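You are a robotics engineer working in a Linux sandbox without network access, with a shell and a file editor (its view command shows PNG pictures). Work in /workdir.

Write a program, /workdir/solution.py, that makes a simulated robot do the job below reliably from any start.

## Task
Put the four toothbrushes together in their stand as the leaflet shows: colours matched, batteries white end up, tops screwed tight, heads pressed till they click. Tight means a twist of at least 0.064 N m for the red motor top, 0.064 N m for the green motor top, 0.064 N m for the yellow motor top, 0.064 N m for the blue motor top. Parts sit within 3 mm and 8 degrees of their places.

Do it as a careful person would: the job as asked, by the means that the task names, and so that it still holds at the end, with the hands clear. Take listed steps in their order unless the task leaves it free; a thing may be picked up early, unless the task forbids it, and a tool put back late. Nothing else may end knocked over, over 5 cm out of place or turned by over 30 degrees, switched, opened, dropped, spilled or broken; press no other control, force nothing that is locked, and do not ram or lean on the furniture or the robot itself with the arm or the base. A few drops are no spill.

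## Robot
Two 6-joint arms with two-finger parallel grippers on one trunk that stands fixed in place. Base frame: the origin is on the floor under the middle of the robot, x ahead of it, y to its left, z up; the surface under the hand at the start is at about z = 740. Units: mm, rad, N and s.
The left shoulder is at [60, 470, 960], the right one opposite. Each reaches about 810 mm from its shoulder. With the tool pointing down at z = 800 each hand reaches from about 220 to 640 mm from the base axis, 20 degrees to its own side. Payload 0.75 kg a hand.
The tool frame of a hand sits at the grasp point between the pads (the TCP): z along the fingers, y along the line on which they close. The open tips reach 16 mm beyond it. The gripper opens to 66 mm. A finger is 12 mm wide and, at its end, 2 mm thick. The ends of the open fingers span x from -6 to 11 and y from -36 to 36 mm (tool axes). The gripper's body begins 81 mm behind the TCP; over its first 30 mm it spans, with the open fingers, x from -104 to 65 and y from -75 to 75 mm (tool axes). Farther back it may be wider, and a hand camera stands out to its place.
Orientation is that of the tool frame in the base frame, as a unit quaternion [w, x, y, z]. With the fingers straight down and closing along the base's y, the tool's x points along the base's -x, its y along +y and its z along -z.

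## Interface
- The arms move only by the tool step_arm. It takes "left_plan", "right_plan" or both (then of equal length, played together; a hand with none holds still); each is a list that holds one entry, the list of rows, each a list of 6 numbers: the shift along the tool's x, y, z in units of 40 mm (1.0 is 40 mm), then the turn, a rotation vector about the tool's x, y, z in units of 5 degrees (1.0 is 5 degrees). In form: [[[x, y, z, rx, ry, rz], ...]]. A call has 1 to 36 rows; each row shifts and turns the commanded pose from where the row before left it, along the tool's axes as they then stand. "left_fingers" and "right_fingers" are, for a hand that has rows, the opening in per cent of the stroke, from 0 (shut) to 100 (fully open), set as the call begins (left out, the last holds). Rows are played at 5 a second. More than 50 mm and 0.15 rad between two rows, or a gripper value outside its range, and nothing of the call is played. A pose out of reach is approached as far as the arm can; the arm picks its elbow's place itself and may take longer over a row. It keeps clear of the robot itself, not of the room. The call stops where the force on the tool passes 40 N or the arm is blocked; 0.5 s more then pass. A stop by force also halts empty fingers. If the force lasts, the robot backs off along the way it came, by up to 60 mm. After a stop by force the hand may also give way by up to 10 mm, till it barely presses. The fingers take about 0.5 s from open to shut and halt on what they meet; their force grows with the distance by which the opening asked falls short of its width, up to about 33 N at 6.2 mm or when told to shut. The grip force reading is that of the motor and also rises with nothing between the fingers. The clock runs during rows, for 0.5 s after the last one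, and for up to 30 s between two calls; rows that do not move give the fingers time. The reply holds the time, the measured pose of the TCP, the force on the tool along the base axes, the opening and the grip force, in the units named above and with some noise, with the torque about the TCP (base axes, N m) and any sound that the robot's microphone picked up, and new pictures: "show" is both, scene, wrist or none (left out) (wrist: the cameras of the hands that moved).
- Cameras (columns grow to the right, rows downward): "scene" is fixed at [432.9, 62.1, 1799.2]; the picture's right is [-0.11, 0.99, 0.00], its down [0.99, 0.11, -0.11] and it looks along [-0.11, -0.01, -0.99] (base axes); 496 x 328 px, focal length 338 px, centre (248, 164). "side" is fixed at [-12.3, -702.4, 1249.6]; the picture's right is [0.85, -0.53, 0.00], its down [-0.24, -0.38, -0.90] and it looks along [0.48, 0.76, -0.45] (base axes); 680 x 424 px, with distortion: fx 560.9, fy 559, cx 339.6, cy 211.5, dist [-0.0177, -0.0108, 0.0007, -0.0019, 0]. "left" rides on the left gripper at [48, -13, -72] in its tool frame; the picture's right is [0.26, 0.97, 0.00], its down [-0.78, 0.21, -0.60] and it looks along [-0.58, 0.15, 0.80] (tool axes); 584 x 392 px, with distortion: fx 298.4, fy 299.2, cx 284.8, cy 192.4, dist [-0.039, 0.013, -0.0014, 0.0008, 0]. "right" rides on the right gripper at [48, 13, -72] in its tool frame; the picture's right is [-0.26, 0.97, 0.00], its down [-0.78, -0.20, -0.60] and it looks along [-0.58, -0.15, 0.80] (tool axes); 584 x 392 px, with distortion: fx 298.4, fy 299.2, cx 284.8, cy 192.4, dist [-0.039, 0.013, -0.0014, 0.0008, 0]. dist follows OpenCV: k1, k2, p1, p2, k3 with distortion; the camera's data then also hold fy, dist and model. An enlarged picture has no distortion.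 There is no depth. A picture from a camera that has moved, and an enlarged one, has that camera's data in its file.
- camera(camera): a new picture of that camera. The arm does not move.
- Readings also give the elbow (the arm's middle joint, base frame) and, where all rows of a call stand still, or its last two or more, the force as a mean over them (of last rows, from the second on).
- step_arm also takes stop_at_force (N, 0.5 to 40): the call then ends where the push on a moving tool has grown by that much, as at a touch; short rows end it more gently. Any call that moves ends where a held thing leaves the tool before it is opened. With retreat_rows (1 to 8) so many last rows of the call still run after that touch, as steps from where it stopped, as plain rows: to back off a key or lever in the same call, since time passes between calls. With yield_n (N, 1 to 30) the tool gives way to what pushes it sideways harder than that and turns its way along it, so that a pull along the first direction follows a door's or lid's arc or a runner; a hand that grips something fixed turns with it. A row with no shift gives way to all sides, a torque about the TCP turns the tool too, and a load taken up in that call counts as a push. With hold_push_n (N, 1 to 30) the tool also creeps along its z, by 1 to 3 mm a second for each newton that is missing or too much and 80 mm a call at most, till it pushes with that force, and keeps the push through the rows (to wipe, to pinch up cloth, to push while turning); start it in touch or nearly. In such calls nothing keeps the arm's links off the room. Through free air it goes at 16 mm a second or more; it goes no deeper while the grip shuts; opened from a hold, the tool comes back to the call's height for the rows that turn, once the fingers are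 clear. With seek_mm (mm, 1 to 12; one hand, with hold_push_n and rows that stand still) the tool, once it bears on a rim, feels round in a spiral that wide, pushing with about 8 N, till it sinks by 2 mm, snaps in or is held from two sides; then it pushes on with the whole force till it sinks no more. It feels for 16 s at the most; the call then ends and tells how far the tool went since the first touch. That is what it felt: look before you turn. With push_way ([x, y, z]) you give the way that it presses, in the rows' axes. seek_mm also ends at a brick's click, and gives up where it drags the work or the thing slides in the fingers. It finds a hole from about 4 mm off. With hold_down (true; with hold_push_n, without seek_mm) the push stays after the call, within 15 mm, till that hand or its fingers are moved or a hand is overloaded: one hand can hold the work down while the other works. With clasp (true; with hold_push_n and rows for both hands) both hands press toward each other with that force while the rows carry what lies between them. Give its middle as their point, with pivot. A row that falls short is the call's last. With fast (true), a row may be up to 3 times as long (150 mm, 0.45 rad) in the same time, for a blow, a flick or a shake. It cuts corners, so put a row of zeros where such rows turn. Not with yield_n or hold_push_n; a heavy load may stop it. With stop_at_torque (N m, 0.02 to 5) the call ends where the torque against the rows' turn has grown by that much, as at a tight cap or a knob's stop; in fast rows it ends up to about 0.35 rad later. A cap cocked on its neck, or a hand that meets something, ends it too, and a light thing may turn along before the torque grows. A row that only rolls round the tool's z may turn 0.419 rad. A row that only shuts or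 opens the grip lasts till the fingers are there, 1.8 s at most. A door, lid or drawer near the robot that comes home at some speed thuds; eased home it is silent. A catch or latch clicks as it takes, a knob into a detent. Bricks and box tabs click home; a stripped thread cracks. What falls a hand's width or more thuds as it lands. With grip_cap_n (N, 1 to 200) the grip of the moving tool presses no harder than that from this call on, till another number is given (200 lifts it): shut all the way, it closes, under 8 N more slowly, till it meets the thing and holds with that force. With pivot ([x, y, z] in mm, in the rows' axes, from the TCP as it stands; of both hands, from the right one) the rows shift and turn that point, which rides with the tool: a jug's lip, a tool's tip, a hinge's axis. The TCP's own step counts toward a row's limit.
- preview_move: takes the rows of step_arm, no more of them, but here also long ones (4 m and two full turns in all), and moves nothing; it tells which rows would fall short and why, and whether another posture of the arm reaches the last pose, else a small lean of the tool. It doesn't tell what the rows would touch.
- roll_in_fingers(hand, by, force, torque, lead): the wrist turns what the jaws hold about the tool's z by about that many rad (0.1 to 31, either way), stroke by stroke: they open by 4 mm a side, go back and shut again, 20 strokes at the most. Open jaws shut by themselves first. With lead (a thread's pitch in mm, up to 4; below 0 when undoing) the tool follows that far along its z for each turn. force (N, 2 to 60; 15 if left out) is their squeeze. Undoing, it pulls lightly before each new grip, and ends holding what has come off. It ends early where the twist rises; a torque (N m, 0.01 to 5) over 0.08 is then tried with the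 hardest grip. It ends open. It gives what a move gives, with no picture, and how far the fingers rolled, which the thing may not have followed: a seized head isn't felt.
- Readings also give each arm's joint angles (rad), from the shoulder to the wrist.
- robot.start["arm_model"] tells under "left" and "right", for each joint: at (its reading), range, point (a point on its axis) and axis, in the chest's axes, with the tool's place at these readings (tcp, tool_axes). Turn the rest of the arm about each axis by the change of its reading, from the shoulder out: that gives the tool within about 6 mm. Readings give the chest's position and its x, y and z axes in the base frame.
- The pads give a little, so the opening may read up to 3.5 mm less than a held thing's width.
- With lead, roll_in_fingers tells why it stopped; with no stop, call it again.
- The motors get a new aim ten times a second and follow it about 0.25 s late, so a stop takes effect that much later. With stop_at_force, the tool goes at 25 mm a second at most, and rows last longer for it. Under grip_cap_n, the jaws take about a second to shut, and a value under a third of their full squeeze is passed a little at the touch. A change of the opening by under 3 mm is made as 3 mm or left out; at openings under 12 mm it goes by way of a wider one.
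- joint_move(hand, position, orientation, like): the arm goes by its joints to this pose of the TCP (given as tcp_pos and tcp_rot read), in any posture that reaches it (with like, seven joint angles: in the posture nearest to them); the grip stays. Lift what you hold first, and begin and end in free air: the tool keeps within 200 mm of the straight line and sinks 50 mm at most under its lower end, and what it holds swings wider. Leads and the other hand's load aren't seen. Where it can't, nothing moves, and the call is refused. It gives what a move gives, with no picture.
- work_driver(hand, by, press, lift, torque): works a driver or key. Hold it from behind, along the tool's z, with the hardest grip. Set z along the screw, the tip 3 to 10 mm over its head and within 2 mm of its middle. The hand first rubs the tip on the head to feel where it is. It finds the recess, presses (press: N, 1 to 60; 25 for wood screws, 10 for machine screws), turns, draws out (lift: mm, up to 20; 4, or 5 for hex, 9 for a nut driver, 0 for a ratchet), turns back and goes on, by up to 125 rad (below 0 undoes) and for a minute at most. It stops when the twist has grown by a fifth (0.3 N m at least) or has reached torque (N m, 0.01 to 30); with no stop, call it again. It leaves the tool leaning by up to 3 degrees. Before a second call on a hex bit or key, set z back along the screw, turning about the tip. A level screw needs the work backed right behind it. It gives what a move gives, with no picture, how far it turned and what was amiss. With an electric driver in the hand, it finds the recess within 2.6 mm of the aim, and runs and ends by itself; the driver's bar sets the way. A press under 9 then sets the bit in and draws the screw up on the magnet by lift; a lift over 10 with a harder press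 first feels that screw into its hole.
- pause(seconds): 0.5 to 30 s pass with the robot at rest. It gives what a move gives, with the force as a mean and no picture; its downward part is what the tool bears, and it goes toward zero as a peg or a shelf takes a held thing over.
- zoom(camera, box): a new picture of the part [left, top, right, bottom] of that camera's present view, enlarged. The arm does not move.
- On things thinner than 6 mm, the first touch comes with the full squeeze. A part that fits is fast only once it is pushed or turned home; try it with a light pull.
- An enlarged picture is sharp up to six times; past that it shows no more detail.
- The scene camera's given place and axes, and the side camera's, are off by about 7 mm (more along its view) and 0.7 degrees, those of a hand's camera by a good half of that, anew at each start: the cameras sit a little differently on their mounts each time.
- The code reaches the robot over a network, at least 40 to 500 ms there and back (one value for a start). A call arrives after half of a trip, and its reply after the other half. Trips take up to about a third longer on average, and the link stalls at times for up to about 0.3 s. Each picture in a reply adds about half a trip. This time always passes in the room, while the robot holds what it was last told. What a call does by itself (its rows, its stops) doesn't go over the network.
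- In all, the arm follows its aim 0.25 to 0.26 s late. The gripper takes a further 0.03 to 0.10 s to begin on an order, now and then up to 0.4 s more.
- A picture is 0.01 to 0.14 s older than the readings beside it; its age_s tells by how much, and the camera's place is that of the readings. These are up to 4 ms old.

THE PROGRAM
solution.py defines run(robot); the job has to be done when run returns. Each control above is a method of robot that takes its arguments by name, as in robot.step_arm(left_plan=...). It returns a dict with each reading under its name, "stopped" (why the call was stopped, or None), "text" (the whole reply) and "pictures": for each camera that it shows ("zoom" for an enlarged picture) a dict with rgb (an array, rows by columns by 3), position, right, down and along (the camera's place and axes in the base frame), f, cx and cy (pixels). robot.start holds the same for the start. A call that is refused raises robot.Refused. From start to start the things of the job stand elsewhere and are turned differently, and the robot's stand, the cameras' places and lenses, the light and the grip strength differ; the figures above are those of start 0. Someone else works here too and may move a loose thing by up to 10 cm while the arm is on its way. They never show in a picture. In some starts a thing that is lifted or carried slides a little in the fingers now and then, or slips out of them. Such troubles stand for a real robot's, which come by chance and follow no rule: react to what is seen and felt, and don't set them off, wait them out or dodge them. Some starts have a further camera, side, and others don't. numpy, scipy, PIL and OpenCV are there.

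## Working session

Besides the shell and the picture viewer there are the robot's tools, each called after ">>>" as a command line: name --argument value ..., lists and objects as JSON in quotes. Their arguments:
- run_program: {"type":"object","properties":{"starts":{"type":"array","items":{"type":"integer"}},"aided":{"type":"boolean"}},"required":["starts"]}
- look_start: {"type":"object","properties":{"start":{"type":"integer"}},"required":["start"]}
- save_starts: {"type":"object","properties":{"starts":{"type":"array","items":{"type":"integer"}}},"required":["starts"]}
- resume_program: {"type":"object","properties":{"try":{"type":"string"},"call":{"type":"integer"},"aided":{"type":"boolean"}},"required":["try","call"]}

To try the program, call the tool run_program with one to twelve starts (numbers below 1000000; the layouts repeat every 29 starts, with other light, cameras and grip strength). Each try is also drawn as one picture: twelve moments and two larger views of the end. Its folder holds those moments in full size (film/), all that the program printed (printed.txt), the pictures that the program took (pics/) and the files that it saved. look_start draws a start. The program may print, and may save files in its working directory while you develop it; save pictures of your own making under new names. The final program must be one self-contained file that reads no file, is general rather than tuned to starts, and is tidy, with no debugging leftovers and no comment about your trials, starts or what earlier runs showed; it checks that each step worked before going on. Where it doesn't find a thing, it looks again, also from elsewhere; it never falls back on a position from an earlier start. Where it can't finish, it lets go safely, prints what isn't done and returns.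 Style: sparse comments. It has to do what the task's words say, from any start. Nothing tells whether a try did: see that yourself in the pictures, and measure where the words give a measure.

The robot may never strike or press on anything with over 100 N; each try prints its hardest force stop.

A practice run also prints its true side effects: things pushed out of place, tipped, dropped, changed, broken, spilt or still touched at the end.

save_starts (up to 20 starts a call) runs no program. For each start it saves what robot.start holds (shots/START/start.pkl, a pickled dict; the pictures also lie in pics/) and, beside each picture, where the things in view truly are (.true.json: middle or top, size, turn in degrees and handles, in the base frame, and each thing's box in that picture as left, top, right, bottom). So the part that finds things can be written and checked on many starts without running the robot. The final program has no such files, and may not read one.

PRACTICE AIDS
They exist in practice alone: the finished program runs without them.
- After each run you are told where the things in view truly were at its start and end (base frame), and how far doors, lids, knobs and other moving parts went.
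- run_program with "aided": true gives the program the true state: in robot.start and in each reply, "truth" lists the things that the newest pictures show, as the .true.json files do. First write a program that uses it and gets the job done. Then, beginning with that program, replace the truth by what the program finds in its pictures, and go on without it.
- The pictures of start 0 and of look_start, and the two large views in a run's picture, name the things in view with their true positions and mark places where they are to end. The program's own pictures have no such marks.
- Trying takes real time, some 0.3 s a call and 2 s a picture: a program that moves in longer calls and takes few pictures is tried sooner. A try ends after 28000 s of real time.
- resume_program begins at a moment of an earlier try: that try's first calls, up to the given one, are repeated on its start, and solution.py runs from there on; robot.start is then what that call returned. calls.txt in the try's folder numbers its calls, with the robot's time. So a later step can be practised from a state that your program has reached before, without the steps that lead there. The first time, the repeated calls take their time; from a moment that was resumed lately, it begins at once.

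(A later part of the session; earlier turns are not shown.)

```bash
cd /workdir && cat src/70_job.py
```

```text
# ---------------------------------------------------------------- the job

class Job(Hands):
    """The steps of the leaflet."""

    def on(self, brush, height):
        return pose(self.world.stand.T[:3, :3], brush.point(height))

    def align(self, arm, view, brush, height):
        """Shift a view, and its hand, so that a brush is seen in its place near a height."""
        trial, ray = copy(brush), unit(brush.point(height) - view.eye)
        trial.covered = max(brush.covered, FLOOR + min(height, SEAT['ring']) - 45)
        prior = block_diag(np.linalg.inv(arm.doubt + 0.3 * np.eye(3)), 1e8 * np.eye(3))
        others = self.world.things(brush) + [brush.newcomer] * ('top' in brush.kinds and bool(brush.newcomer))
        share = brush.solids and fit_part(trial, [view], prior, (6, 4, 2.5, 1.5, 0.8, 0.5), others, height, blind=30)
        shift = brush.point(height) - trial.point(height)
        if not share or share < (0.56 if arm.held else 0.45) or norm(shift) > 3 + np.sqrt(3 * np.trace(arm.doubt)):
            arm.doubt = arm.doubt + 0.3 * np.eye(3)
            return False
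        view.T = shifted(view.T, shift)
        arm.correct(shift)
        arm.doubt = 0.04 * np.eye(3) + ray @ arm.doubt @ ray * np.outer(ray, ray)
        return True

    def sight(self, arm, brush, views=None, touched=False):
        """Measure where the held part is over a brush, in a view of each hand. False if it is not seen.
        A brush that is touched may lean, and is no landmark then."""
        part = arm.held
        X = np.vstack([swollen(part.hull(), 5), circle(brush.point(ENTRY[part.kind] - 25), 17)[0]])
        views = views or {hand: self.eyes.close_up(hand, X) for hand in self.arms}
        arm.doubt = arm.doubt + touched * np.eye(3)
        for hand, view in () if touched else views.items():
            self.align(hand, view, brush, ENTRY[part.kind])
        return self.see_held(arm, views[arm], views[self.other(arm)], [brush] if brush.solids else [])

    def over(self, arm, brush, gap, aside=0 * EX, lean=0 * EX):
        """The tool's pose with which the held part is some way over its entry."""
        T = self.on(brush, ENTRY[arm.held.kind] + gap)
        return twisted(T, np.r_[aside, lean], T[:3, 3]) @ inv(arm.hold)

    def askew(self, arm, brush):
        T = self.over(arm, brush, 0)
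        return self.world.cost(arm, T, arm.reading('gripper_width'), PLACING[:2], [arm.held]) == np.inf

    def entered(self, part, brush):
        """Whether the held part has found its way in. A head that misses the shaft goes too far."""
        if part.kind == 'head':
            return self.link.clicked or -10.7 < gap_of(part) < -2.5
        depth = {'top': 2, 'handle': 24}.get(part.kind, 12)
        return gap_of(part) < -depth and brush.under(part.point(0)) and (part.kind != 'top' or part.axis[2] > 0.988)

    def offer(self, arm, brush, tried):
        """Set the held part on its entry, twice at the most, while the other hand watches from a new side."""
        part, spy, over = arm.held, self.other(arm), partial(self.over, arm, brush)
        kind, entry, clear = part.kind, ENTRY[part.kind], brush.proud(part.kind)
        fall = 4 + int(entry - min(RELEASE[kind], entry - 3)) // 3
        lean = plan_draw(self.world, arm, self.on(brush, entry), failed=brush.draws)[1]
        poses = [arm.T, over(clear + 10, lean=lean), over(RELEASE[kind] - entry)]
        view = self.watch(spy, brush.point(entry + 5), [brush, part], poses, tried)
        tried.append(view.eye)
        seen = self.sight(arm, brush, {spy: view, arm: self.view(arm)})
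        for again in (len(tried) > 1, True):
            if self.askew(arm, brush):
                raise Trouble(f'the {part} has slid too far in the fingers')
            way, lean = plan_draw(self.world, arm, self.on(brush, entry), spy.bulk(), brush.draws)
            before, beyond = np.outer(DRAW[kind], way) - 0.7 * arm.outward(brush.foot)
            brush.draws.append(way)
            if lean.any() or abs(gap_of(part) - clear - 22) > 8 or not brush.under(part.point(0), 6):
                arm.line(over(clear + 16, lean=lean), 6)
            arm.line(over(clear + 7, lean=lean), 4, rest=2)
            if not self.sight(arm, brush) and not seen:
                raise Trouble(f'the {part} is not seen in the fingers')
            arm.settle(over(clear + 3.5, before * (not clear), lean), 2.5, 1 if lean.any() else 0.7, 2)
            if clear:
                # the top first passes over the battery, which then keeps it from straying
                arm.line(over(3.5, lean=lean), 2, rest=1, free=False)
                arm.line(over(3, before, lean), 2, free=False)
            if not clear or gap_of(part) < 5.3:
                arm.line(over(-1.5, before, lean), 2, free=False)
                if lean.any():
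                    arm.draw([over(-1, beyond, lean), over(-1, beyond * 0.7), over(-1)], fall)
                else:
                    arm.bear_down(2.5, rest=fall)
                if not self.entered(part, brush) and kind != 'head' and (again or not clear):
                    arm.bear_down(4, rest=3, seek_mm=3)
                if clear:
                    self.sight(arm, brush, touched=True)
                if self.entered(part, brush):
                    return
            arm.line(shifted(arm.T, (clear + 16 - gap_of(part)) * UP), 6)
        raise Trouble(f'the {part} does not go in')

    def insert(self, arm, brush):
        """Bring the held part over its brush and down into it, or onto it."""
        part, clear, tried = arm.held, brush.proud(arm.held.kind), []
        self.link.clicked = False
        for left in (2, 1, 0):
            self.travel(arm, self.over(arm, brush, clear + 26))
            try:
                return self.offer(arm, brush, tried)
            except Trouble:
                held = arm.reading('gripper_width') > 2
                if held and self.entered(part, brush):
                    return
                if not (held and left) or self.askew(arm, brush):
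                    raise
            arm.line(shifted(arm.T, max(clear + 26 - gap_of(part), 0) * UP), 8)

    def glimpse(self, spy, brush):
        """Seek the part that was let go on a brush in a close view. Gives how far it is off its seat, or None."""
        seat = self.on(brush, SEAT[brush.newcomer.kind])
        part, others = brush.newcomer.at(seat), self.world.things(brush)
        part.covered = FLOOR + {'handle': 29, 'battery': 81, 'ring': SEAT['ring'] + 2}.get(part.kind, 0)
        close = self.eyes.close_up(spy, swollen(np.vstack([part.hull(), part.point(-20)]), 12))
        self.align(spy, close, brush, SEAT[part.kind])
        upright, entry = shifted(seat, np.outer([0, 5, 10, 16], UP)), self.on(brush, ENTRY[part.kind])
        leaning = [twisted(upright[1], np.r_[0 * way, way], brush.foot) for way in circle(0, 5 * DEG, count=8)[0]]
        cocked = [entry @ pose(exp_rot(way)) for tilt in (18, 36) for way in circle(0, tilt * DEG, count=tilt // 3)[0]]
        stages = (upright, 0.8, 0.5, 4), (leaning, 3, 2, 4), (cocked, 3, 8, 12)
        for poses, shift, lean, reach in stages[:{'handle': 3, 'top': 3, 'head': 2}.get(part.kind, 1)]:
            prior, reaches = certainty([shift, shift, 3, lean, lean, 15]), np.geomspace(reach, 0.5, 4 + reach // 3)
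            share, best = best_fit(lambda trial: (fit_part(trial, [close], prior, reaches, others), trial),
                                   map(part.at, poses), 0.03)
            if share > 0.48:
                brush.newcomer.T = best.T
                return np.abs(twist(seat, best.T, seat[:3, 3]))

    def sits(self, kind, offsets):
        if not offsets:
            return kind == 'head' and self.link.clicked
        off = np.median(offsets, 0)
        high = {'top': 8.5, 'head': 3 if self.link.clicked else 1.6}.get(kind, 3)
        upright = norm(off[:2]) < 4 and norm(off[3:5]) < 8 * DEG
        return upright and off[2] < high and (kind != 'head' or off[5] < 5.5 * DEG)

    def inspect(self, spy, brush):
        """Look at the part that was let go on a brush, if need be from more sides. True if it sits right."""
        part, world, seen = brush.newcomer, self.world, False
        world.parts = [other for other in world.parts if not brush.bears(other)]
        for _ in range(4):
            if brush.eyes or np.abs(spy.q - PARK).max() < 0.3:
                spy = self.other(spy) if len(brush.eyes) % 2 else spy
                self.park(self.other(spy))
                self.watch(spy, brush.point(max(SEAT[part.kind] + 15, ENTRY[part.kind] + 5)), [brush], tried=brush.eyes)
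            brush.eyes.append(apply(spy.T, spy.camera[:3, 3]))
            off = self.glimpse(spy, brush)
            if off is not None:
                seen, brush.offsets = True, brush.offsets + [off]
                if len(brush.offsets) > 1 or self.sits(part.kind, brush.offsets):
                    break
        if self.sits(part.kind, brush.offsets):
            self.loose.remove((part.kind, part.colour))
            brush.add(part.kind)
            return True
        world.parts += [part] * seen
        self.stale = self.stale or not seen
        return False

    def turn_top(self, brush, stroke, alone):
        """Take the top of a brush and turn it clockwise, one stroke each time that this is resumed."""
        arm, opening = stroke.arm, WIDTH['top'] + 10
        poses = pose(p=brush.foot - 1.2 * alone * arm.outward(brush.foot)) @ stroke.poses
        view = self.view(arm, self.travel(arm, backed(poses[0], 60), alone, opening=opening, rest=2, show='wrist'))
        self.align(arm, view, brush, SEAT['top'] + 20)
        arm.settle(backed(poses[0], 38), 10, 2.5, 9, poses[0][:3, 2])
        path = list(arm.solve_all(poses)[0])
        while True:
            arm.settle(poses[0], 10, 1.5 if alone else 3, 4)
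            arm.close(WIDTH['top'], 200 if alone else 15)
            if alone:
                arm.bear_down(3, thinned(path, arm.q - path[0]))
            else:
                arm.follow(thinned(path, arm.q - path[0]), rest=1, free=False)
            arm.open(opening)
            yield stroke.sweep
            arm.follow(thinned(path[::-1]))

    def run_down(self, brush):
        """Screw a top down with one hand; at the end the handle turns along."""
        stroke = min((plan_stroke(self.world, arm, brush) for arm in self.arms), key=by_cost)
        if stroke.poses is not None:
            turned = 0
            for sweep in self.turn_top(brush, stroke, True):
                turned += sweep
                if turned > 6.3 * np.pi:
                    break
            self.withdraw(stroke.arm, distance=55, prefer=-stroke.arm.T[:3, 2])
        brush.slack = 1

    def tighten(self, brush):
        """Hold the handle and turn the top till the seam is shut and the fingers only slip on it."""
        holder, hold, stroke = plan_hold(self.world, self.arms, brush)
        T = pose(p=brush.foot) @ hold
        view = self.view(holder, self.travel(holder, backed(T, 55), opening=WIDTH['handle'] + 8, rest=2, show='wrist'))
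        self.align(holder, view, brush, SEAT['top'])
        holder.settle(backed(T, 22), 10, 1.5, 3, T[:3, 2])
        holder.settle(T, 8, 1.2, 2.5, T[:3, 2])
        holder.close(WIDTH['handle'])
        top = Part('top', brush.colour, self.on(brush, SEAT['top']))
        gaps, turned = [self.seam(holder, top)], 0
        for sweep in self.turn_top(brush, stroke, False):
            turned += sweep
            if turned > 110 * DEG:
                gaps, turned = gaps + [self.seam(holder, top)], 0
                if gaps[-2] - gaps[-1] < 0.1:
                    break
        tight = gaps[-1] < 0.5 and holder.grips(WIDTH['handle'])
        self.withdraw(stroke.arm, distance=55, prefer=-stroke.arm.T[:3, 2])
        self.park(stroke.arm)
        holder.open(WIDTH['handle'] + 8)
        self.withdraw(holder, distance=55, prefer=-holder.T[:3, 2])
        if not tight:
            self.run_down(brush)
            raise Trouble(f'the {top} is not tight')
        brush.slack = 0

    def seam(self, holder, top):
        """The gap between a top and its handle, as the hand that holds the handle sees it."""
        close = self.eyes.close_up(holder, swollen(top.hull()[:64], 10))
        seen = fit_part(top, [close], certainty([1, 1, 4, 0.5, 0.5, 1]), (6, 3, 1.5, 0.8, 0.5)) > 0.25
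        widths = seam_widths(close, top)
        if not seen or len(widths) < 3:
            raise Trouble(f'the foot of the {top} is not seen')
        return np.median(widths)

    def choose(self, kind, brush):
        """The loose part that goes on a brush next."""
        for _ in range(3):
            while self.stale:
                self.survey()
            parts = [p for p in self.world.parts if p.kind == kind and p.colour not in set(COLOURS) - {brush.colour}]
            if parts:
                side = np.sign(brush.foot[1] - self.world.stand.T[1, 3])
                return max(parts, key=lambda part: (self.world.perched(part), side * part.middle[1]))
            self.stale = True
        raise Trouble(f'no {kind} for the {brush} is to be found')

    def straighten(self, arm, goal):
        """Bring a held part that is on its brush, and the brush with it, upright over the hole."""
        part = arm.held
        axes = goal[:3, :3] if part.kind == 'head' else turn_onto(part.axis, UP) @ part.T[:3, :3]
        arm.line(pose(axes, np.r_[goal[:2, 3], part.point(0)[2]]) @ inv(arm.hold), 3, rest=1, free=False)

    def place(self, part, brush, avoid):
        """Take a part and let it go on a brush. Gives the hand that is free to watch."""
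        goal = self.on(brush, RELEASE[part.kind])
        for _ in range(4):
            move = self.grip(part, goal, avoid)
            arm, brush.newcomer = move.arm, None
            # a top or a head that is on already would lift the brush, so it is put right where it is
            stuck = part.kind in ('top', 'head') and gap_of(part) < -2 and brush.under(part.middle, 20) and part.axis[2] > 0.98
            if stuck:
                self.link.clicked = self.link.clicked and part.point(0)[2] < goal[2, 3] + 2.5
                break
            self.withdraw(arm, prefer=UP * (20 if abs(part.axis[2]) > 0.95 or brush.bears(part) else 1))
            if move.final:
                self.insert(arm, brush)
                break
            self.set_down(arm, move.goal, move.opening)
        else:
            raise Trouble(f'no grip on the {part} suits its place')
        if stuck or part.kind != 'handle' and not brush.under(part.point(0), 3):
            self.straighten(arm, goal)
        self.world.parts.remove(part)
        brush.receive(part)
        arm.held = None
        if part.kind == 'head':
            arm.press(range(8, 37, 4), part.point(0)[2] - goal[2, 3] + 5)
        arm.open(move.opening)
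        self.withdraw(arm, distance=55)
        return self.other(arm)

    def mount(self, kind, brush, avoid):
        """Put the next part on a brush, and see that it sits right."""
        if any(arm.held for arm in self.arms):
            raise Trouble('a hand is not free')
        if brush.newcomer and self.inspect(self.arms[0], brush):
            return
        if not self.inspect(self.place(self.choose(kind, brush), brush, avoid), brush):
            raise Trouble(f'the {brush.newcomer} is not in its place')

    def attempt(self, step, *arguments, tries=6):
        for count in range(tries):
            try:
                return step(*arguments)
            except Trouble as trouble:
                print(f'Trying again: {trouble}.' if count + 1 < tries else f'Giving up: {trouble}.')
                self.let_go()
        raise Trouble('a step failed every time')

    def hardship(self, kind, brush):
        try:
            return Planner(self.world, self.arms, self.choose(kind, brush)).plan(self.on(brush, RELEASE[kind])).cost
        except Trouble:
            return np.inf

    def assemble(self):
        brushes = [self.world.brushes[self.world.stand.colours[k]] for k in (0, 3, 2, 1)]
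        for kind in SEAT:
            while waiting := [brush for brush in brushes if kind not in brush.kinds or brush.slack]:
                brush = max(waiting, key=lambda brush: brush.slack)
                if brush.slack:
                    self.attempt(self.run_down if brush.slack > 1 else self.tighten, brush)
                    continue
                if self.hardship(kind, brush) > 14:
                    brush = min(waiting, key=lambda brush: self.hardship(kind, brush))
                self.attempt(self.mount, kind, brush, [])

    def report(self):
        for brush in self.world.brushes.values() if self.world else ():
            missing = [kind for kind in SEAT if kind not in brush.kinds] + ['tightening'] * bool(brush.slack)
            if missing:
                print(f'Not done on the {brush}: {", ".join(missing)}.')


def gap_of(part):
    """How far the foot of a part is over its entry."""
    return part.point(0)[2] - FLOOR - ENTRY[part.kind]


def thinned(path, offset=0):
    """A path with as few rows as its turns allow."""
    step = 4 if np.abs(np.diff(path, axis=0))[:, :5].max() < 0.01 else 1
    return [q + offset for q in path[step:-1:step] + path[-1:]]


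def run(robot):
    job = Job(robot)
    try:
        job.calibrate()
        job.assemble()
        print('All four toothbrushes are put together.')
    except Trouble as trouble:
        print(f'Stopped: {trouble}.')
        job.report()
    for arm in job.arms if job.world else ():
        try:
            job.park(arm)
        except Trouble as trouble:
            print(f'The {arm.side} arm stays where it is: {trouble}.')
```

```bash
cd /workdir && cat src/60_handling.py
```

```text
# ---------------------------------------------------------------- moving about and handling parts

PARK = np.array([0, -0.8, 2, 0, 1.5, 0])
# changes of shoulder and elbow that take the hand up and in
RAISES = [np.array([0, -a, b, 0, 0, 0]) for a, b in
          ((0.04, 0), (0.12, 0), (0.2, 0), (0.3, 0.15), (0.42, 0.15), (0.6, 0.4))]
# views in the stand's axes for the left arm: x, y, distance, heading, tilt, roll
CALIBRATION = [(0, 60, 330, 40, 20, -40), (0, 90, 260, 45, 15, -95), (0, 60, 260, 45, 10, 15),
               (0, 60, 260, -20, 45, 20), (0, 30, 260, 70, 35, -40), (0, -30, 280, 30, 50, -30),
               (0, 30, 220, 0, 25, -80), (0, -40, 240, 40, 15, 30)]
SURVEY = [(-140, -20, 310, 80, 15, 0), (-80, 60, 320, 45, 0, 0), (-150, 250, 300, -50, 5, 0),
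          (-60, 270, 320, 0, -5, 0), (110, 280, 320, 35, 15, 0), (110, 280, 340, -20, 20, 0)]
LOOSE = ([(kind, colour) for kind in ('top', 'handle') for colour in COLOURS] + [('battery', 'purple')] * 4
         + [('head', 'cyan')] * 4 + [('ring', colour) for colour in COLOURS])


class Hands:
    """Both arms, their eyes and what they know of the table."""

    def __init__(self, robot):
        self.link = Link(robot)
        self.arms = [Arm(self.link, side) for side in ('left', 'right')]
        self.eyes = Eyes(self.link, self.arms)
        self.world, self.loose, self.gone, self.stale, self.surveys = None, list(LOOSE), [], True, 0

    def other(self, arm):
        return self.arms[arm is self.arms[0]]

    def room(self, arm, poses, opening=0, skip=()):
        return self.world.room(np.array(poses), arm.balls(opening), [arm.held, *skip], self.other(arm).bulk())

    def swing(self, arm, q, **options):
        """Go to a posture over everything that is in the way."""
        arm.correct(-arm.nudge)
        best = (np.inf,)
        for i, j in sorted(np.ndindex(len(RAISES), len(RAISES)), key=sum):
            stops = [arm.q, arm.q + RAISES[i], q + RAISES[j], q][i == 0:]
            stops[0] = arm.q
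            path = [p for a, b in zip(stops, stops[1:]) for p in arm.swing(b, a)]
            fine = np.linspace([arm.q] + path[:-1], path, 3)[1:].swapaxes(0, 1).reshape(-1, 6)
            poses = np.array([arm.T] + [arm.tool(p) for p in fine])
            room = self.room(arm, poses, options.get('opening', 0))
            gone = np.r_[0, np.cumsum(norm(np.diff(poses[:, :3, 3], axis=0)))]
            lack = (np.min([room[0] + 0.2 * gone, room[-1] + 0.2 * (gone[-1] - gone)], 0).clip(None, 22) - room).max()
            if lack < best[0] - 1 and ((arm.low < fine) & (fine < arm.high + 0.05))[:, 1:3].all():
                best = (lack, path, room.min() - min(room[0], room[-1], 2))
            if lack < 2:
                break
        if len(best) == 1 or best[2] < 0:
            raise Trouble('no free way was found')
        return arm.follow(best[1], **options)

    def travel(self, arm, T, alone=True, **options):
        q = arm.solve(T, 0.01)
        if q is None:
            raise Trouble('a pose is out of reach')
        if alone:
            self.park(self.other(arm))
        return self.swing(arm, q, **options)

    def park(self, arm):
        if np.abs(arm.q - PARK).max() > 0.15:
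            self.swing(arm, PARK)

    def withdraw(self, arm, skip=(), distance=45, prefer=UP):
        """Back out along the straight way that leaves the most room."""
        ways = [unit(prefer), UP, -arm.T[:3, 2], *unit(UP + circle(0, 0.4, count=8)[0]), *unit(UP + circle(0, 1, count=8)[0])]
        rooms = [self.room(arm, shifted(arm.T, np.outer([0.15, 0.3, 0.5, 0.75, 1], way) * distance), skip=skip)
                 .clip(None, 6).mean() + 1.5 * way @ prefer for way in ways]
        for k in np.argsort(rooms)[::-1]:
            path = arm.straight(shifted(arm.T, distance * ways[k]), 12)
            if path:
                return arm.follow(path)

    def view(self, arm, reply=None):
        reply = reply or self.link.call('camera', camera=arm.side)
        return self.eyes.hand_view(arm, reply['pictures'][arm.side], self.world.things())

    def watch(self, spy, target, skip, poses=(), tried=()):
        """Post a hand where it sees a point from aside while the other goes through some poses."""
        world, other = self.world, self.other(spy)
        R = tool_axes(np.arange(-100, 101, 10) * DEG, np.arange(25, 66, 10)[:, None] * DEG).reshape(-1, 3, 3)
        T = np.array([spy.aim(target, distance, axes) for axes in R for distance in (190, 225, 260)])
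        sights = apply(T, spy.camera[:3, 3]) - target
        rays = pose(np.array([turn_onto(UP, way) for way in unit(sights)]), target)
        beam = np.c_[np.outer(np.arange(8, 170, 7), UP), np.full(24, 4)]
        free = np.min([world.room(shifted(rays, -lower * UP), beam, skip, placed((*poses, other.T)[0], other.balls()), False)
                       for lower in (0, 28)], 0)
        behind = world.leaflet.distance(apply(rays, np.outer(np.arange(40, 400, 20), -UP))).min(1)
        cost = (world.cost(spy, T, STROKE, [(0, 0), (30, 0)], other=other.bulk(*poses), margin=6)
                + 3 * ramp(free, 8, -8) + ramp(behind, 30, 10) + 12 * (rays[:, 2, 2] - 0.36) ** 2 + norm(sights) / 150)
        for eye in tried:
            cost += 3 * ramp(unit(sights) @ unit(eye - target), 0.85, 0.97)
        for _ in range(4):
            k = cost.argmin()
            try:
                return self.view(spy, self.travel(spy, T[k], alone=False, opening=STROKE, rest=2, show='wrist'))
            except Trouble:
                cost[norm(T[:, :3, 3] - T[k, :3, 3]) < 50] = np.inf
        raise Trouble(f'the {spy.side} hand finds no place to watch from')

    def tour(self, arm, stations, turn=0):
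        views = []
        for x, y, distance, heading, tilt, roll in stations:
            R = tool_axes(arm.sign * (heading + turn) * DEG, tilt * DEG) @ rot_z(-arm.sign * roll * DEG)
            T = arm.aim(apply(self.world.stand.T, [x, -arm.sign * y, DECK - 8]), distance, R)
            if arm.solve(T) is not None and T[2, 3] > FLOOR + 120:
                try:
                    views.append(self.view(arm, self.travel(arm, T, opening=STROKE, rest=2, show='wrist')))
                except Trouble:
                    continue
        return views

    def calibrate(self):
        for arm in self.arms:
            arm.follow(arm.swing(PARK))
        self.scene_views()
        self.world = World(self.eyes.stand)
        for arm in self.arms:
            for turn in (0, 15, -15):
                if len(arm.sightings) < 6:
                    self.tour(arm, CALIBRATION, turn)
            if len(arm.sightings) < 6:
                raise Trouble(f'the {arm.side} hand does not see the stand')

    def scene_views(self):
        for name in ['scene', 'scene'] + ['side'] * ('side' in self.eyes.gains):
            try:
                return self.eyes.fixed_views(name)
            except Trouble:
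                continue
        if self.world is None:
            raise Trouble('the stand is not to be seen')
        return []

    def survey(self):
        """Find all loose parts afresh, each time from somewhat other places."""
        turn = (0, 18, -18)[self.surveys % 3]
        views = [view for arm in self.arms[::-1] for view in self.tour(arm, SURVEY, turn)]
        for arm in self.arms:
            self.park(arm)
        self.identify(views + self.scene_views())

    def identify(self, views):
        world = self.world
        world.leaflet = world.leaflet or Leaflet(views, world.stand)
        outlines = [cloth_outline(view) for view in views]
        for view, outline in zip(views, outlines):
            view.hidden |= outline
        world.cloths = Cloths(views, outlines)
        spots = world.bare(grid((200, 780), (-520, 620), 4))
        former, world.parts, self.surveys = world.parts, [], self.surveys + 1
        for kind, colour in self.loose:
            former = [old for old in former if all(norm(old.middle - part.middle) > 15 for part in world.parts)]
            part = next((old for old in former if (old.kind, old.colour) == (kind, colour)), None)
            for skip in (self.gone, [])[not self.gone:]:
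                found = search(kind, colour, views, spots, world, world.things(), [world.leaflet, *skip],
                               0.2 if part else 0.1)
                if found:
                    part = found.at(shifted(found.T, -world.stand.distance(found.hull()).min() * UP))
                    break
            world.parts += [part] if part else []
        world.cloths = Cloths(views, outlines, world.parts)
        self.stale = len(world.parts) < len(self.loose) and self.surveys < 3

    def forget(self, part):
        """A part is not where it was thought to be, so the next survey looks elsewhere first."""
        self.world.parts = [other for other in self.world.parts if other is not part]
        self.gone, self.stale = self.gone[-3:] + [part], True

    def refind(self, part, view, radius):
        """Seek a part near its last place in one view."""
        world, others = self.world, self.world.things(part)
        starts = [shifted(part.T, min(radius / 3, 7) * way) for way in (0 * UP, EX, -EX, EY, -EY)]
        perched, spots = world.perched(part), around(part.middle, radius, 1.5 + radius / 50)
        spots = world.bare(spots) if radius > 50 else spots
        found = not perched and search(part.kind, part.colour, [view], spots, world, others)

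        def fit(trial):
            share = fit_part(trial, [view], resting(trial, 5, 2), (6, 3.5, 2, 1.2, 0.8), others)
            return share - 0.02 * abs(world.stand.distance(trial.hull()).min()) * (not perched), trial

        share, best = best_fit(fit, [part.at(T) for T in starts] + [found] * bool(found), 0.02, loose=True)
        part.T = best.T if share > 0.47 else part.T
        return share > 0.47

    def audit(self, view, but):
        """Make sure that the loose parts in a view are still where they were."""
        for part in self.world.parts:
            X, normals, names = part.surface()
            own = (names == part.colour) & (apply(part.T, X)[:, 2] > part.middle[2] - 6)
            uv = view.project(apply(part.T, X[own]))
            if part is not but and not self.world.perched(part) and view.shows(uv, 15).all() and norm(view.eye - part.middle) < 400:
                evidence = Evidence([view], self.world.things(part))
                spots = around(part.T[:3, 3], 6, 3) + part.T[2, 3] * UP
                shown = evidence.share(part.colour, spots, X[own] @ part.T[:3, :3].T).max()
                seen = view.at(evidence.free[0], uv).mean()
                hides_itself = part.kind == 'battery' and abs(unit(view.eye - part.middle) @ part.axis) > 0.9
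                if seen > 0.8 and shown < 0.05 and not hides_itself and not self.refind(part, view, 120):
                    self.forget(part)
                    raise Trouble(f'the {part} has been moved')

    def measure(self, arm, part, view):
        """Measure a loose part and its neighbours in a hand's view. False if it lies elsewhere."""
        world, before, axis = self.world, part.middle, part.axis
        if not self.refind(part, view, 20) and not self.refind(part, view, 130):
            self.forget(part)
            raise Trouble(f'the {part} is not where it was')
        if norm(part.middle - before) > 30:
            return False
        close = self.eyes.close_up(arm, swollen(part.hull(), 10))
        self.refind(part, close, 6)
        if part.kind == 'ring':
            part.T = right_way_up(part, close, axis)
        if not world.perched(part):
            sunk = np.clip(-world.stand.distance(part.hull()).min(), -5, 5) * UP
            part.T, view.T = shifted(part.T, sunk), shifted(view.T, sunk)
            arm.correct(sunk)
        self.audit(view, part)
        for other in world.parts:
            if other is not part and norm(other.middle - part.middle) < 100:
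                trial = copy(other)
                if fit_part(trial, [view], resting(trial, 3, 0.3), (5, 3, 1.5, 1), world.things(other)) > 0.55:
                    other.T = trial.T
        return True

    def plan(self, arms, part, goal, avoid):
        """The best move for a part. A ring that cannot be turned over also fits the other way up."""
        move = Planner(self.world, arms, part, avoid).plan(goal)
        if part.kind == 'ring' and part.axis[2] < -0.5 and (move.cost > 30 or len(avoid) > 3):
            part.T = part.T @ RING_OVER
            move = Planner(self.world, arms, part, avoid).plan(goal)
        if move.cost == np.inf:
            if not self.world.perched(part):
                self.forget(part)
            raise Trouble(f'there is no way to take the {part}')
        return move

    def grip(self, part, goal, avoid):
        """Close a hand on a part with a grasp that suits the goal, or a place where the grip can be changed."""
        move = self.plan(self.arms, part, goal, avoid)
        for attempt in range(5):
            arm = move.arm
            view = self.view(arm, self.travel(arm, self.standoff(part, move), opening=move.opening,
                                              rest=2, show='wrist'))
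            measured = self.measure(arm, part, view)
            move = self.plan([arm] if attempt > 1 and measured else self.arms, part, goal, avoid)
            way = twist(arm.T, self.standoff(part, move), arm.T[:3, 3])
            if measured and move.arm is arm and norm(way[:3]) < 35 and norm(way[3:]) < 25 * DEG:
                break
        else:
            raise Trouble(f'no grasp of the {part} was settled on')
        T = part.T @ move.take
        avoid.append(move.take)
        if norm(way[:3]) > 4 or norm(way[3:]) > 3 * DEG:
            arm.settle(backed(self.standoff(part, move), -10), 10, 3.5, 9, T[:3, 2], opening=move.opening)
        arm.settle(backed(T, 8), 10, 1.2, 3, T[:3, 2], opening=move.opening)
        arm.settle(T, 4, 1.5, 1.5)
        arm.close(WIDTH[part.kind])
        arm.held, arm.hold = part, shifted(inv(move.give), apply(inv(arm.T), T[:3, 3]) * [1, 0, 1])
        arm.refresh()
        return move

    def standoff(self, part, move):
        T = part.T @ move.take
        proud = 16 - apply(inv(T), part.hull())[:, 2].min()
        for back in np.arange(proud + 26, 0, -8):
            if move.arm.solve(backed(T, back), 0.03) is not None:
                break
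        return backed(T, back)

    def see_held(self, arm, own, second=None, others=()):
        """Measure how a part sits in the fingers, even if it has slid or swung in them. False if it is not seen.
        A second view, of the other hand, also tells where the fingers are."""
        part, views = arm.held, [own, second] if second else [own]
        if arm.reading('gripper_width') < 2:
            raise Trouble(f'the {part} has slipped out')
        if second:
            arm.doubt = arm.doubt + 0.4 * np.eye(3)
            own.doubt, second.doubt = 0 * arm.doubt, arm.doubt + self.other(arm).doubt

        def fit(trial, play=(1.5, 0.8, 1.5, 1.5, 4, 1.5)):
            share = fit_part(trial, views, certainty(play, arm.T[:3, :3]), others=others, focus=0)
            return share * (trial.distance(apply(arm.T, 10 * UP)) < 8), trial, views[-1].slip

        best = best_fit(fit, [copy(part)])
        if best[0] < 0.6:
            other = best_fit(lambda trial: fit(trial, [3, 0.8, 3, 1.5, 8, 1.5]), map(part.at, slides(arm, views, others)))
            best = other if other[0] > best[0] + 0.08 else best
        share, found, slip = best
        if share > 0.36:
            arm.hold = inv(arm.T) @ found.T
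            arm.correct(arm.doubt @ np.linalg.solve(second.doubt, slip) if second else 0)
        return share > 0.36

    def set_down(self, arm, goal, opening):
        part = arm.held
        reply = self.travel(arm, shifted(goal @ inv(arm.hold), 40 * UP), rest=2, show='wrist')
        view = self.view(arm, reply)
        self.audit(view, part)
        self.see_held(arm, view)
        self.see_held(arm, self.eyes.close_up(arm, swollen(part.hull(), 10)))
        T = goal @ inv(arm.hold)
        if self.world.cost(arm, shifted(T, 3 * UP), opening, PLACING[:1], [part]) == np.inf:
            T = shifted(arm.T, (part.at(goal).hull()[:, 2].min() - part.hull()[:, 2].min()) * UP)
        arm.line(shifted(T, 25 * UP), 8)
        arm.line(shifted(T, 6 * UP), 6)
        arm.bear_down(1.5, rest=7)
        arm.open(opening)
        part.T = shifted(goal, (part.middle - apply(goal, part.length / 2 * UP)) * [1, 1, 0])
        self.withdraw(arm, prefer=-arm.T[:3, 2])

    def put_away(self, arm):
        """Set down whatever a hand holds on the handiest free spot, at need just as it sits in the fingers."""
        part, opening = arm.held, WIDTH[arm.held.kind] + 10
        for as_held, drop in product((False, True), (0, 4, 10, 20)):
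            goals = [T @ pose(rot_z(SPINS)) for T in Planner(self.world, [arm], part).rest_poses(as_held)]
            goals = shifted(np.concatenate(goals), drop * UP)
            cost = self.world.cost(arm, goals @ inv(arm.hold), opening, PLACING, [part])
            cost += 30 * bool(drop) * goals[:, 2, 2]
            if cost.min() < np.inf:
                self.stale = self.stale or as_held or drop > 0
                return self.set_down(arm, goals[cost.argmin()], opening)
        raise Trouble(f'there is no place for the {part}')

    def let_go(self):
        """Bring both hands to a safe, empty state, whatever has happened."""
        for arm in sorted(self.arms, key=lambda arm: -arm.T[2, 3]):
            for _ in range(3):
                try:
                    if arm.held and arm.reading('gripper_width') < 2:
                        self.forget(arm.held)
                        arm.held = None
                    if not arm.held and arm.opening == 0:
                        arm.open(arm.reading('gripper_width') + 9)
                    if self.room(arm, [arm.T])[0] < 12:
                        self.withdraw(arm, prefer=UP if arm.held else -arm.T[:3, 2])
                    if arm.held:
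                        self.put_away(arm)
                    break
                except Trouble:
                    self.stale = True


def swollen(X, margin):
    return X + margin * unit(X - X.mean(0))
```

```bash
cd /workdir/dev && export OMP_NUM_THREADS=1 OPENBLAS_NUM_THREADS=1 && cat yaws.py && python3 yaws.py 041 && python3 yaws.py 038
```

```text
import sys,glob,re
for d in sorted(sum((glob.glob(f'/workdir/runs/{a}_start*') for a in sys.argv[1:]),[])):
    out=[]; kind=None
    for l in open(d+'/log.txt'):
        if '===' in l:
            kind=l.split('===')[1].split()[1]
            if kind=='head': out.append('| '+l.split('head')[1][1])
        if kind!='head': continue
        if ' plan head' in l: side=l.split('plan head')[1][1]; give=l.split('give')[1].split()[0]
        if ' closed ' in l: out.append(side+give)
        if 'glimpse' in l: out.append('G%s'%re.findall(r'\[(.*?)\]',l)[2].split()[2])
        if ' press ' in l: out.append('p%.0f'%float(re.findall(r'\[(.*?)\]',l)[1].split()[2]))
        if ' bear ' in l: out.append('b' if '2.50' in l else 's')
    print(d[-3:],*out)
152 | b r20 b p-8 G-1.9 | r l0 b p-11 G-0.1 | g l-10 b p-10 G-0.7 | y r30 b p-6 G-1.4
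153 | b r20 b p-10 G-1.4 | r l10 b p-10 G-1.3 | g l20 b b b p-9 G0.6 | y r30 b p-8 G0.2
154 | b r10 b p-10 G-2.2 | r l10 b p-10 G-0.4 | g l20 b p-10 G-0.9 | y r20 b p-9 G0.6
155 | b r0 b p-10 G0.4 | r l0 b p-10 G-0.5 | g l0 b p-11 G3.3 | y r10 b b p-8 G0.2
156 | b r20 b p-10 G-1. | r l0 b p-10 G0.2 | g l10 b p-10 G-1.6 | y r30 b p-13 G-0.2
157 | b r10 b p-11 G-0.2 | r l10 b p-10 G-0.9 | g l10 b p-9 G-0.7 | y r20 b p-10 G0.3
158 | b r20 b p-10 G-1. | r l0 b p-19 G-0.8 | g l10 b p-18 G-1.2 | y r30 b b p-10 G-0.3
159 | b r10 b p-10 G-0.8 | r l10 b p-10 G-0.6 | g l10 b p-10 G-0.4 | y r20 b p-10 G1.5
160 | b r10 b p-10 G-1.2 | r l10 b p-10 G0.9 | g l20 b p-9 G-2.7 | y r20 b b p-8 G1.1
161 | b r20 b p-10 G-1.6 | r l10 b p-9 G0.1 | g l20 b p-10 G-0.5 | y r30 b p-11 G-0.2
162 | b r10 b p-9 G-1.2 | r l10 b p-10 G0.5 | g l20 b p-7 G-0.2 | y r20 b p-10 G0.7
163 | b r20 b p-10 G-1.1 | r l10 b p-10 G-0.1 | g l20 b p-10 G-1. | y r20 b p-9 G-0.
140 | b r10 b b p-8 G-2.2 G-2.2 | r l10 b p-10 G0. | g l20 b p-10 G-0.2 | y r20 b p-9 G0.1
141
142
143 | b r10 b p-8 G-3.2 | r l0 b p-15 G1.9 G0.5 | r G-0.1 l20 p-7 G0.2 | g l10 b p-11 G-1.2 | y r30 b p-10 G-2.3
144
145
146 | b r10 b p-9 G-0.5 | r l10 b p-9 G0.7 | g l20 b b p-10 G-1.2 | y r20 b p-11 G0.1
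147 | b r20 b b p-9 G-1.9 | r l0 b p-11 G2. | g l0 b b p-10 G0.6 | y r30 b b p-10 G-1.
148
149 | b r20 b b p-10 G-0.7 | r l0 b p-10 G-1.5 | g l10 b p-11 G0.6 | y r30 b b b p-10 G-1.8
150 | b r20 b p-11 G-1.2 | r l0 b p-10 G3.3 | g l10 b b p-11 G-2.1 | y r30 b b p-10 G-0.2
151
```

```bash
cd /workdir && grep -n "===" runs/041_start157/log.txt | tail -8; ls runs/041_start157/state_* | tail -8; cat dev/log.py
```

```text
678:[770 1817s] === MOUNT ring red brush
712:[793 1867s] === MOUNT ring green brush
742:[813 1923s] === MOUNT ring green brush
785:[853 2026s] === MOUNT ring yellow brush
814:[879 2076s] === MOUNT head blue brush
844:[910 2127s] === MOUNT head red brush
874:[936 2175s] === MOUNT head green brush
903:[961 2222s] === MOUNT head yellow brush
runs/041_start157/state_793.pkl
runs/041_start157/state_813.pkl
runs/041_start157/state_853.pkl
runs/041_start157/state_879.pkl
runs/041_start157/state_89.pkl
runs/041_start157/state_910.pkl
runs/041_start157/state_936.pkl
runs/041_start157/state_961.pkl
import pickle as _pk, os as _os, time as _time, sys as _sys, builtins as _bi, traceback as _tb
np.set_printoptions(precision=1,suppress=True,linewidth=220)
START=int(_os.getcwd().split('start')[-1].split('_')[0])
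_logf=open('log.pkl','wb'); _txt=open('log.txt','w'); NCALL=[0]; _t0=_time.time(); NOW=[0]; LAST={}; DEPTH=[0]; JOB=[None]; TRUTH={}
import types as _ty
_m=_ty.ModuleType('sol'); _sys.modules['sol']=_m
for _k,_v in list(globals().items()):
    if isinstance(_v,type) and _v.__module__==__name__: _v.__module__='sol'; setattr(_m,_k,_v)
def rec(kind,**d): _pk.dump(dict(kind=kind,n=NCALL[0],**d),_logf); _logf.flush()
def _f(x):
    if isinstance(x,(float,np.floating)): return f'{x:.2f}'
    if isinstance(x,Arm): return x.side
    return str(x)
def say(*a): _bi.print(f'[{NCALL[0]} {NOW[0]:.0f}s]'+' '*DEPTH[0],*map(_f,a),file=_txt,flush=True)
LIMIT=(14000,25); NTRY=[0]
def print(*a): NTRY[0]+=1; say('PRINT',*a); _bi.print(f'[{NCALL[0]}]',' '.join(map(str,a)).replace('Trying again: ','')[:60])
_call=Link.call
def _logged(self,control,**kw):
    if _time.time()-_t0>LIMIT[0] or NTRY[0]>LIMIT[1] or RESUME and RESUME[1:] and NCALL[0]>int(RESUME[1]): raise RuntimeError('dev limit')
    r=_call(self,control,**kw); NCALL[0]+=1; NOW[0]=r.get('time_s',NOW[0])
    f=sorted(_os.listdir('pics'),key=lambda n:(int(n.split('_')[0]),n))[-1] if r['pictures'] else None
    for p in r['pictures'].values(): p['file']=LAST['file']='pics/'+f
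    rec('call',name=control,kw=kw,r={k:v for k,v in r.items() if k!='pictures'},file=f,wall=_time.time()-_t0)
    for t in r.get('truth') or []: TRUTH[t['name']]=t
    LAST['truth']=r.get('truth') or LAST.get('truth',[])
    extra=[x[:150] for x in r['text'].split('\n') if not x.startswith(('left_','right_','time_s','chest','left joints','right joints','pictures','truth','stops so far'))]
    if control not in('zoom','camera') and extra: say('>',extra)
    return r
Link.call=_logged
def _wrap(cls,name,before=None,after=None):
    f=getattr(cls,name)
    def g(self,*a,**k):
        s=before(self,*a,**k) if before else None; DEPTH[0]+=1
        try: r=f(self,*a,**k)
        except Trouble as e: say('!!',name,e); raise
        finally: DEPTH[0]-=1
        try: after and after(self,r,s,*a,**k)
        except Exception: say('LOGBUG',name,_tb.format_exc()[-300:])
        return r
    setattr(cls,name,g)
_vi=View.__init__
def _view_init(self,picture,gains): _vi(self,picture,gains); self.file=picture.get('file')
View.__init__=_view_init
def keep(tag,v,parts,**k):
    rec('fit',tag=tag,file=v.file,T=v.T,gains=v.gains,hidden=np.packbits(v.hidden>0),parts=[copy(p) for p in parts if p is not None and p.solids],**k)
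def _hv(self,v,pred,arm,*a,**k):
    d=twist(pred,v.T,arm.T[:3,3]); LAST['view']=v
    rec('view',file=v.file,side=arm.side,T=v.T,pred=pred,located=v.doubt[0,0]<1,gains=v.gains,tool=arm.T,read=arm.read,width=arm.reading('gripper_width'),camera=arm.camera,fix=arm.fix)
    say('view',v.file[5:-4],'innov' if v.doubt[0,0]<1 else 'unlocated',*([d[:3],'nudge',arm.nudge] if v.doubt[0,0]<1 else []))
_wrap(Eyes,'hand_view',lambda s,arm,*a,**k:arm.camera_at(arm.read)[0],_hv)
_wrap(Eyes,'close_up',None,lambda s,r,*a,**k:LAST.update(close=r))
_fit=fit_part
def fit_part(part,*a,**k):
    r=_fit(part,*a,**k); LAST.setdefault('shares',[]).append(round(float(r),2)); return r
def shares(): return LAST.pop('shares',[])
def tilt(p): return round(angle(p.axis,UP)/DEG)
def gdesc(G): return round(np.arctan2(-G[2,0],-G[2,2])/DEG)
def near_truth(p):
    c=[t for t in LAST.get('truth',[]) if p.kind in t['name'] and (p.kind in('battery','head') or p.colour in t['name'])]
    if not c: return ''
    t=min(c,key=lambda t:norm(t['centre']-p.middle)); return f"TRUE {t['centre']} t{t['tilt']} y{t['yaw']}"
def snapshot(job):
    d={k:v for k,v in job.__dict__.items()}; link=job.link; rb,rd=link.robot,link.readings; link.robot=link.readings=None
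    _pk.dump(d,open(f'state_{NCALL[0]}.pkl','wb')); link.robot,link.readings=rb,rd
def _mount(s,kind,brush,*a): JOB[0]=s; say('=== MOUNT',kind,brush); snapshot(s)
_wrap(Job,'mount',_mount)
for _n in('run_down','tighten'): _wrap(Job,_n,lambda s,b,n=_n:(say('===',n,b),JOB.__setitem__(0,s),snapshot(s)))
for _n in('let_go','put_away','set_down','insert','offer'): _wrap(Job,_n,lambda s,*a,n=_n,**k:say(n))
_wrap(Job,'survey',lambda s:say('survey'),lambda s,r,_:(shares(),say('found',len(s.world.parts),'of',len(s.loose),*[f'{p}{p.middle.round().astype(int)}t{tilt(p)}' for p in s.world.parts]),rec('world',world=s.world)))
_wrap(Planner,'plan',None,lambda s,m,*a:say('plan',s.part,m.arm,'cost',m.cost,'take',gdesc(m.take),'give',gdesc(m.give),'open',m.opening,'tip s',apply(m.take,16*UP)[2],'' if m.final else f'STAGE {m.goal[:3,3]} {m.goal[:3,2]}'))
_wrap(Job,'measure',lambda s,arm,p,v:(p.middle,shares()),lambda s,r,o,arm,p,v:(say('measure',p,r,'moved',p.middle-o[0],'tilt',tilt(p),'nudge',arm.nudge,shares()[:8],near_truth(p)),keep('measure',LAST['close'],[p],truth=near_truth(p))))
_wrap(Job,'refind',None,lambda s,r,_,p,v,rad,*a:say('refind',p,r,p.middle) if rad>50 or not r else None)
def _sh(s,r,o,arm,own,second=None,others=()):
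    say('held',r,'foot',arm.held.point(0)-o[0][:3,3],'turn',log_rot(arm.held.T[:3,:3]@o[0][:3,:3].T)/DEG,shares(),[round(float(v.share),2) for v in (own,second) if v],near_truth(arm.held))
    for v in [own]+[second]*bool(second): keep('held',v,[arm.held,*others])
_wrap(Job,'see_held',lambda s,arm,*a,**k:(arm.held.T,shares()),_sh)
_wrap(Job,'align',lambda s,arm,v,*a:(v.eye.copy(),shares()),lambda s,r,o,arm,v,b,h:say('align',arm,v.eye-o[0],shares()) if b.solids else None)
_wrap(Job,'watch',None,lambda s,v,o,spy,t,*a,**k:say('watch',spy,'from',(v.eye-t).round()))
def _gl(s,r,o,arm,b):
    p=b.newcomer; say('glimpse',p,r is not None,p.point(0)-b.foot-SEAT[p.kind]*UP,log_rot(p.T[:3,:3])/DEG,shares(),near_truth(p)); keep('inspect',LAST['close'],[p,b])
_wrap(Job,'glimpse',lambda s,*a:shares(),_gl)
_wrap(Job,'inspect',None,lambda s,r,o,arm,b:say('inspect',b,r))
_wrap(Job,'straighten',lambda s,arm,g:say('straighten',(g[:3,3]-arm.held.point(0))[:2],tilt(arm.held)))
_ch=chamfer
def chamfer(v,p):
    r=_ch(v,p); say('chamfer','%.3f'%r,'slant',round(angle(v.eye-p.middle,p.axis)/DEG),near_truth(p)); return r
_wrap(Job,'seam',lambda s,*a:shares(),lambda s,r,o,h,t:(say('top z',r,shares(),near_truth(t)),keep('topz',LAST['close'],[t])))
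_wrap(Arm,'settle',lambda s,T,*a,**k:NCALL[0],lambda s,r,o,T,*a,**k:say('settle',s.foot(T)-s.foot(s.T),'n',NCALL[0]-o,'bend',s.q[2]-.19))
def _bd(s,r,T,force,path=(),rest=0,**k):
    say('bear',force,k.get('seek_mm',''),'moved',s.T[:3,3]-T[:3,3],*(['foot',s.held.point(0)-min((b.foot for b in JOB[0].world.brushes.values()),key=lambda f:norm(f-s.held.point(0)))] if s.held else []),'F',s.reading('wrist_force'),'Tq',s.reading('wrist_torque'))
_wrap(Arm,'bear_down',lambda s,*a,**k:s.T,_bd)
_wrap(Arm,'press',lambda s,*a:s.T,lambda s,r,T,*a:say('press',s.link.clicked,s.T[:3,3]-T[:3,3]))
_wrap(Arm,'close',None,lambda s,r,*a:say('closed',s.reading('gripper_width'),s.reading('grip_force')))
_pd=plan_draw
def plan_draw(*a,**k):
    way,lean=_pd(*a,**k); say('draw way',way,'lean',norm(lean)/DEG); return way,lean
_ps=plan_hold
def plan_hold(*a):
    h,G,s=_ps(*a); say('hold',h,gdesc(G),G[2,3],'turn',gdesc(s.poses[0]),s.sweep/DEG,s.cost); return h,G,s
_run=run; _init=Job.__init__; RESUME=(open('/workdir/tmp/resume.txt').read().split() if _os.path.exists('/workdir/tmp/resume.txt') else None)
def run(robot):
    if robot.start['time_s']>0:
        def init(self,robot):
            self.__dict__.update(_pk.load(open(RESUME[0],'rb'))); self.link.robot,self.link.readings=robot,robot.start; NCALL[0]=int(RESUME[0].split('_')[-1][:-4])
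            for b in self.world.brushes.values(): b.__dict__.setdefault('draws',[])
        Job.__init__=init; Job.calibrate=lambda s:[(setattr(s,'stale',False),s.attempt(s.mount,b.newcomer.kind,b,[])) for b in s.world.brushes.values() if b.newcomer]
    try: _run(robot)
    except Exception as e: say(_tb.format_exc()); _bi.print('CRASH',repr(e)[:100])
    finally: say('END wall',_time.time()-_t0,'cpu',_time.process_time())
```

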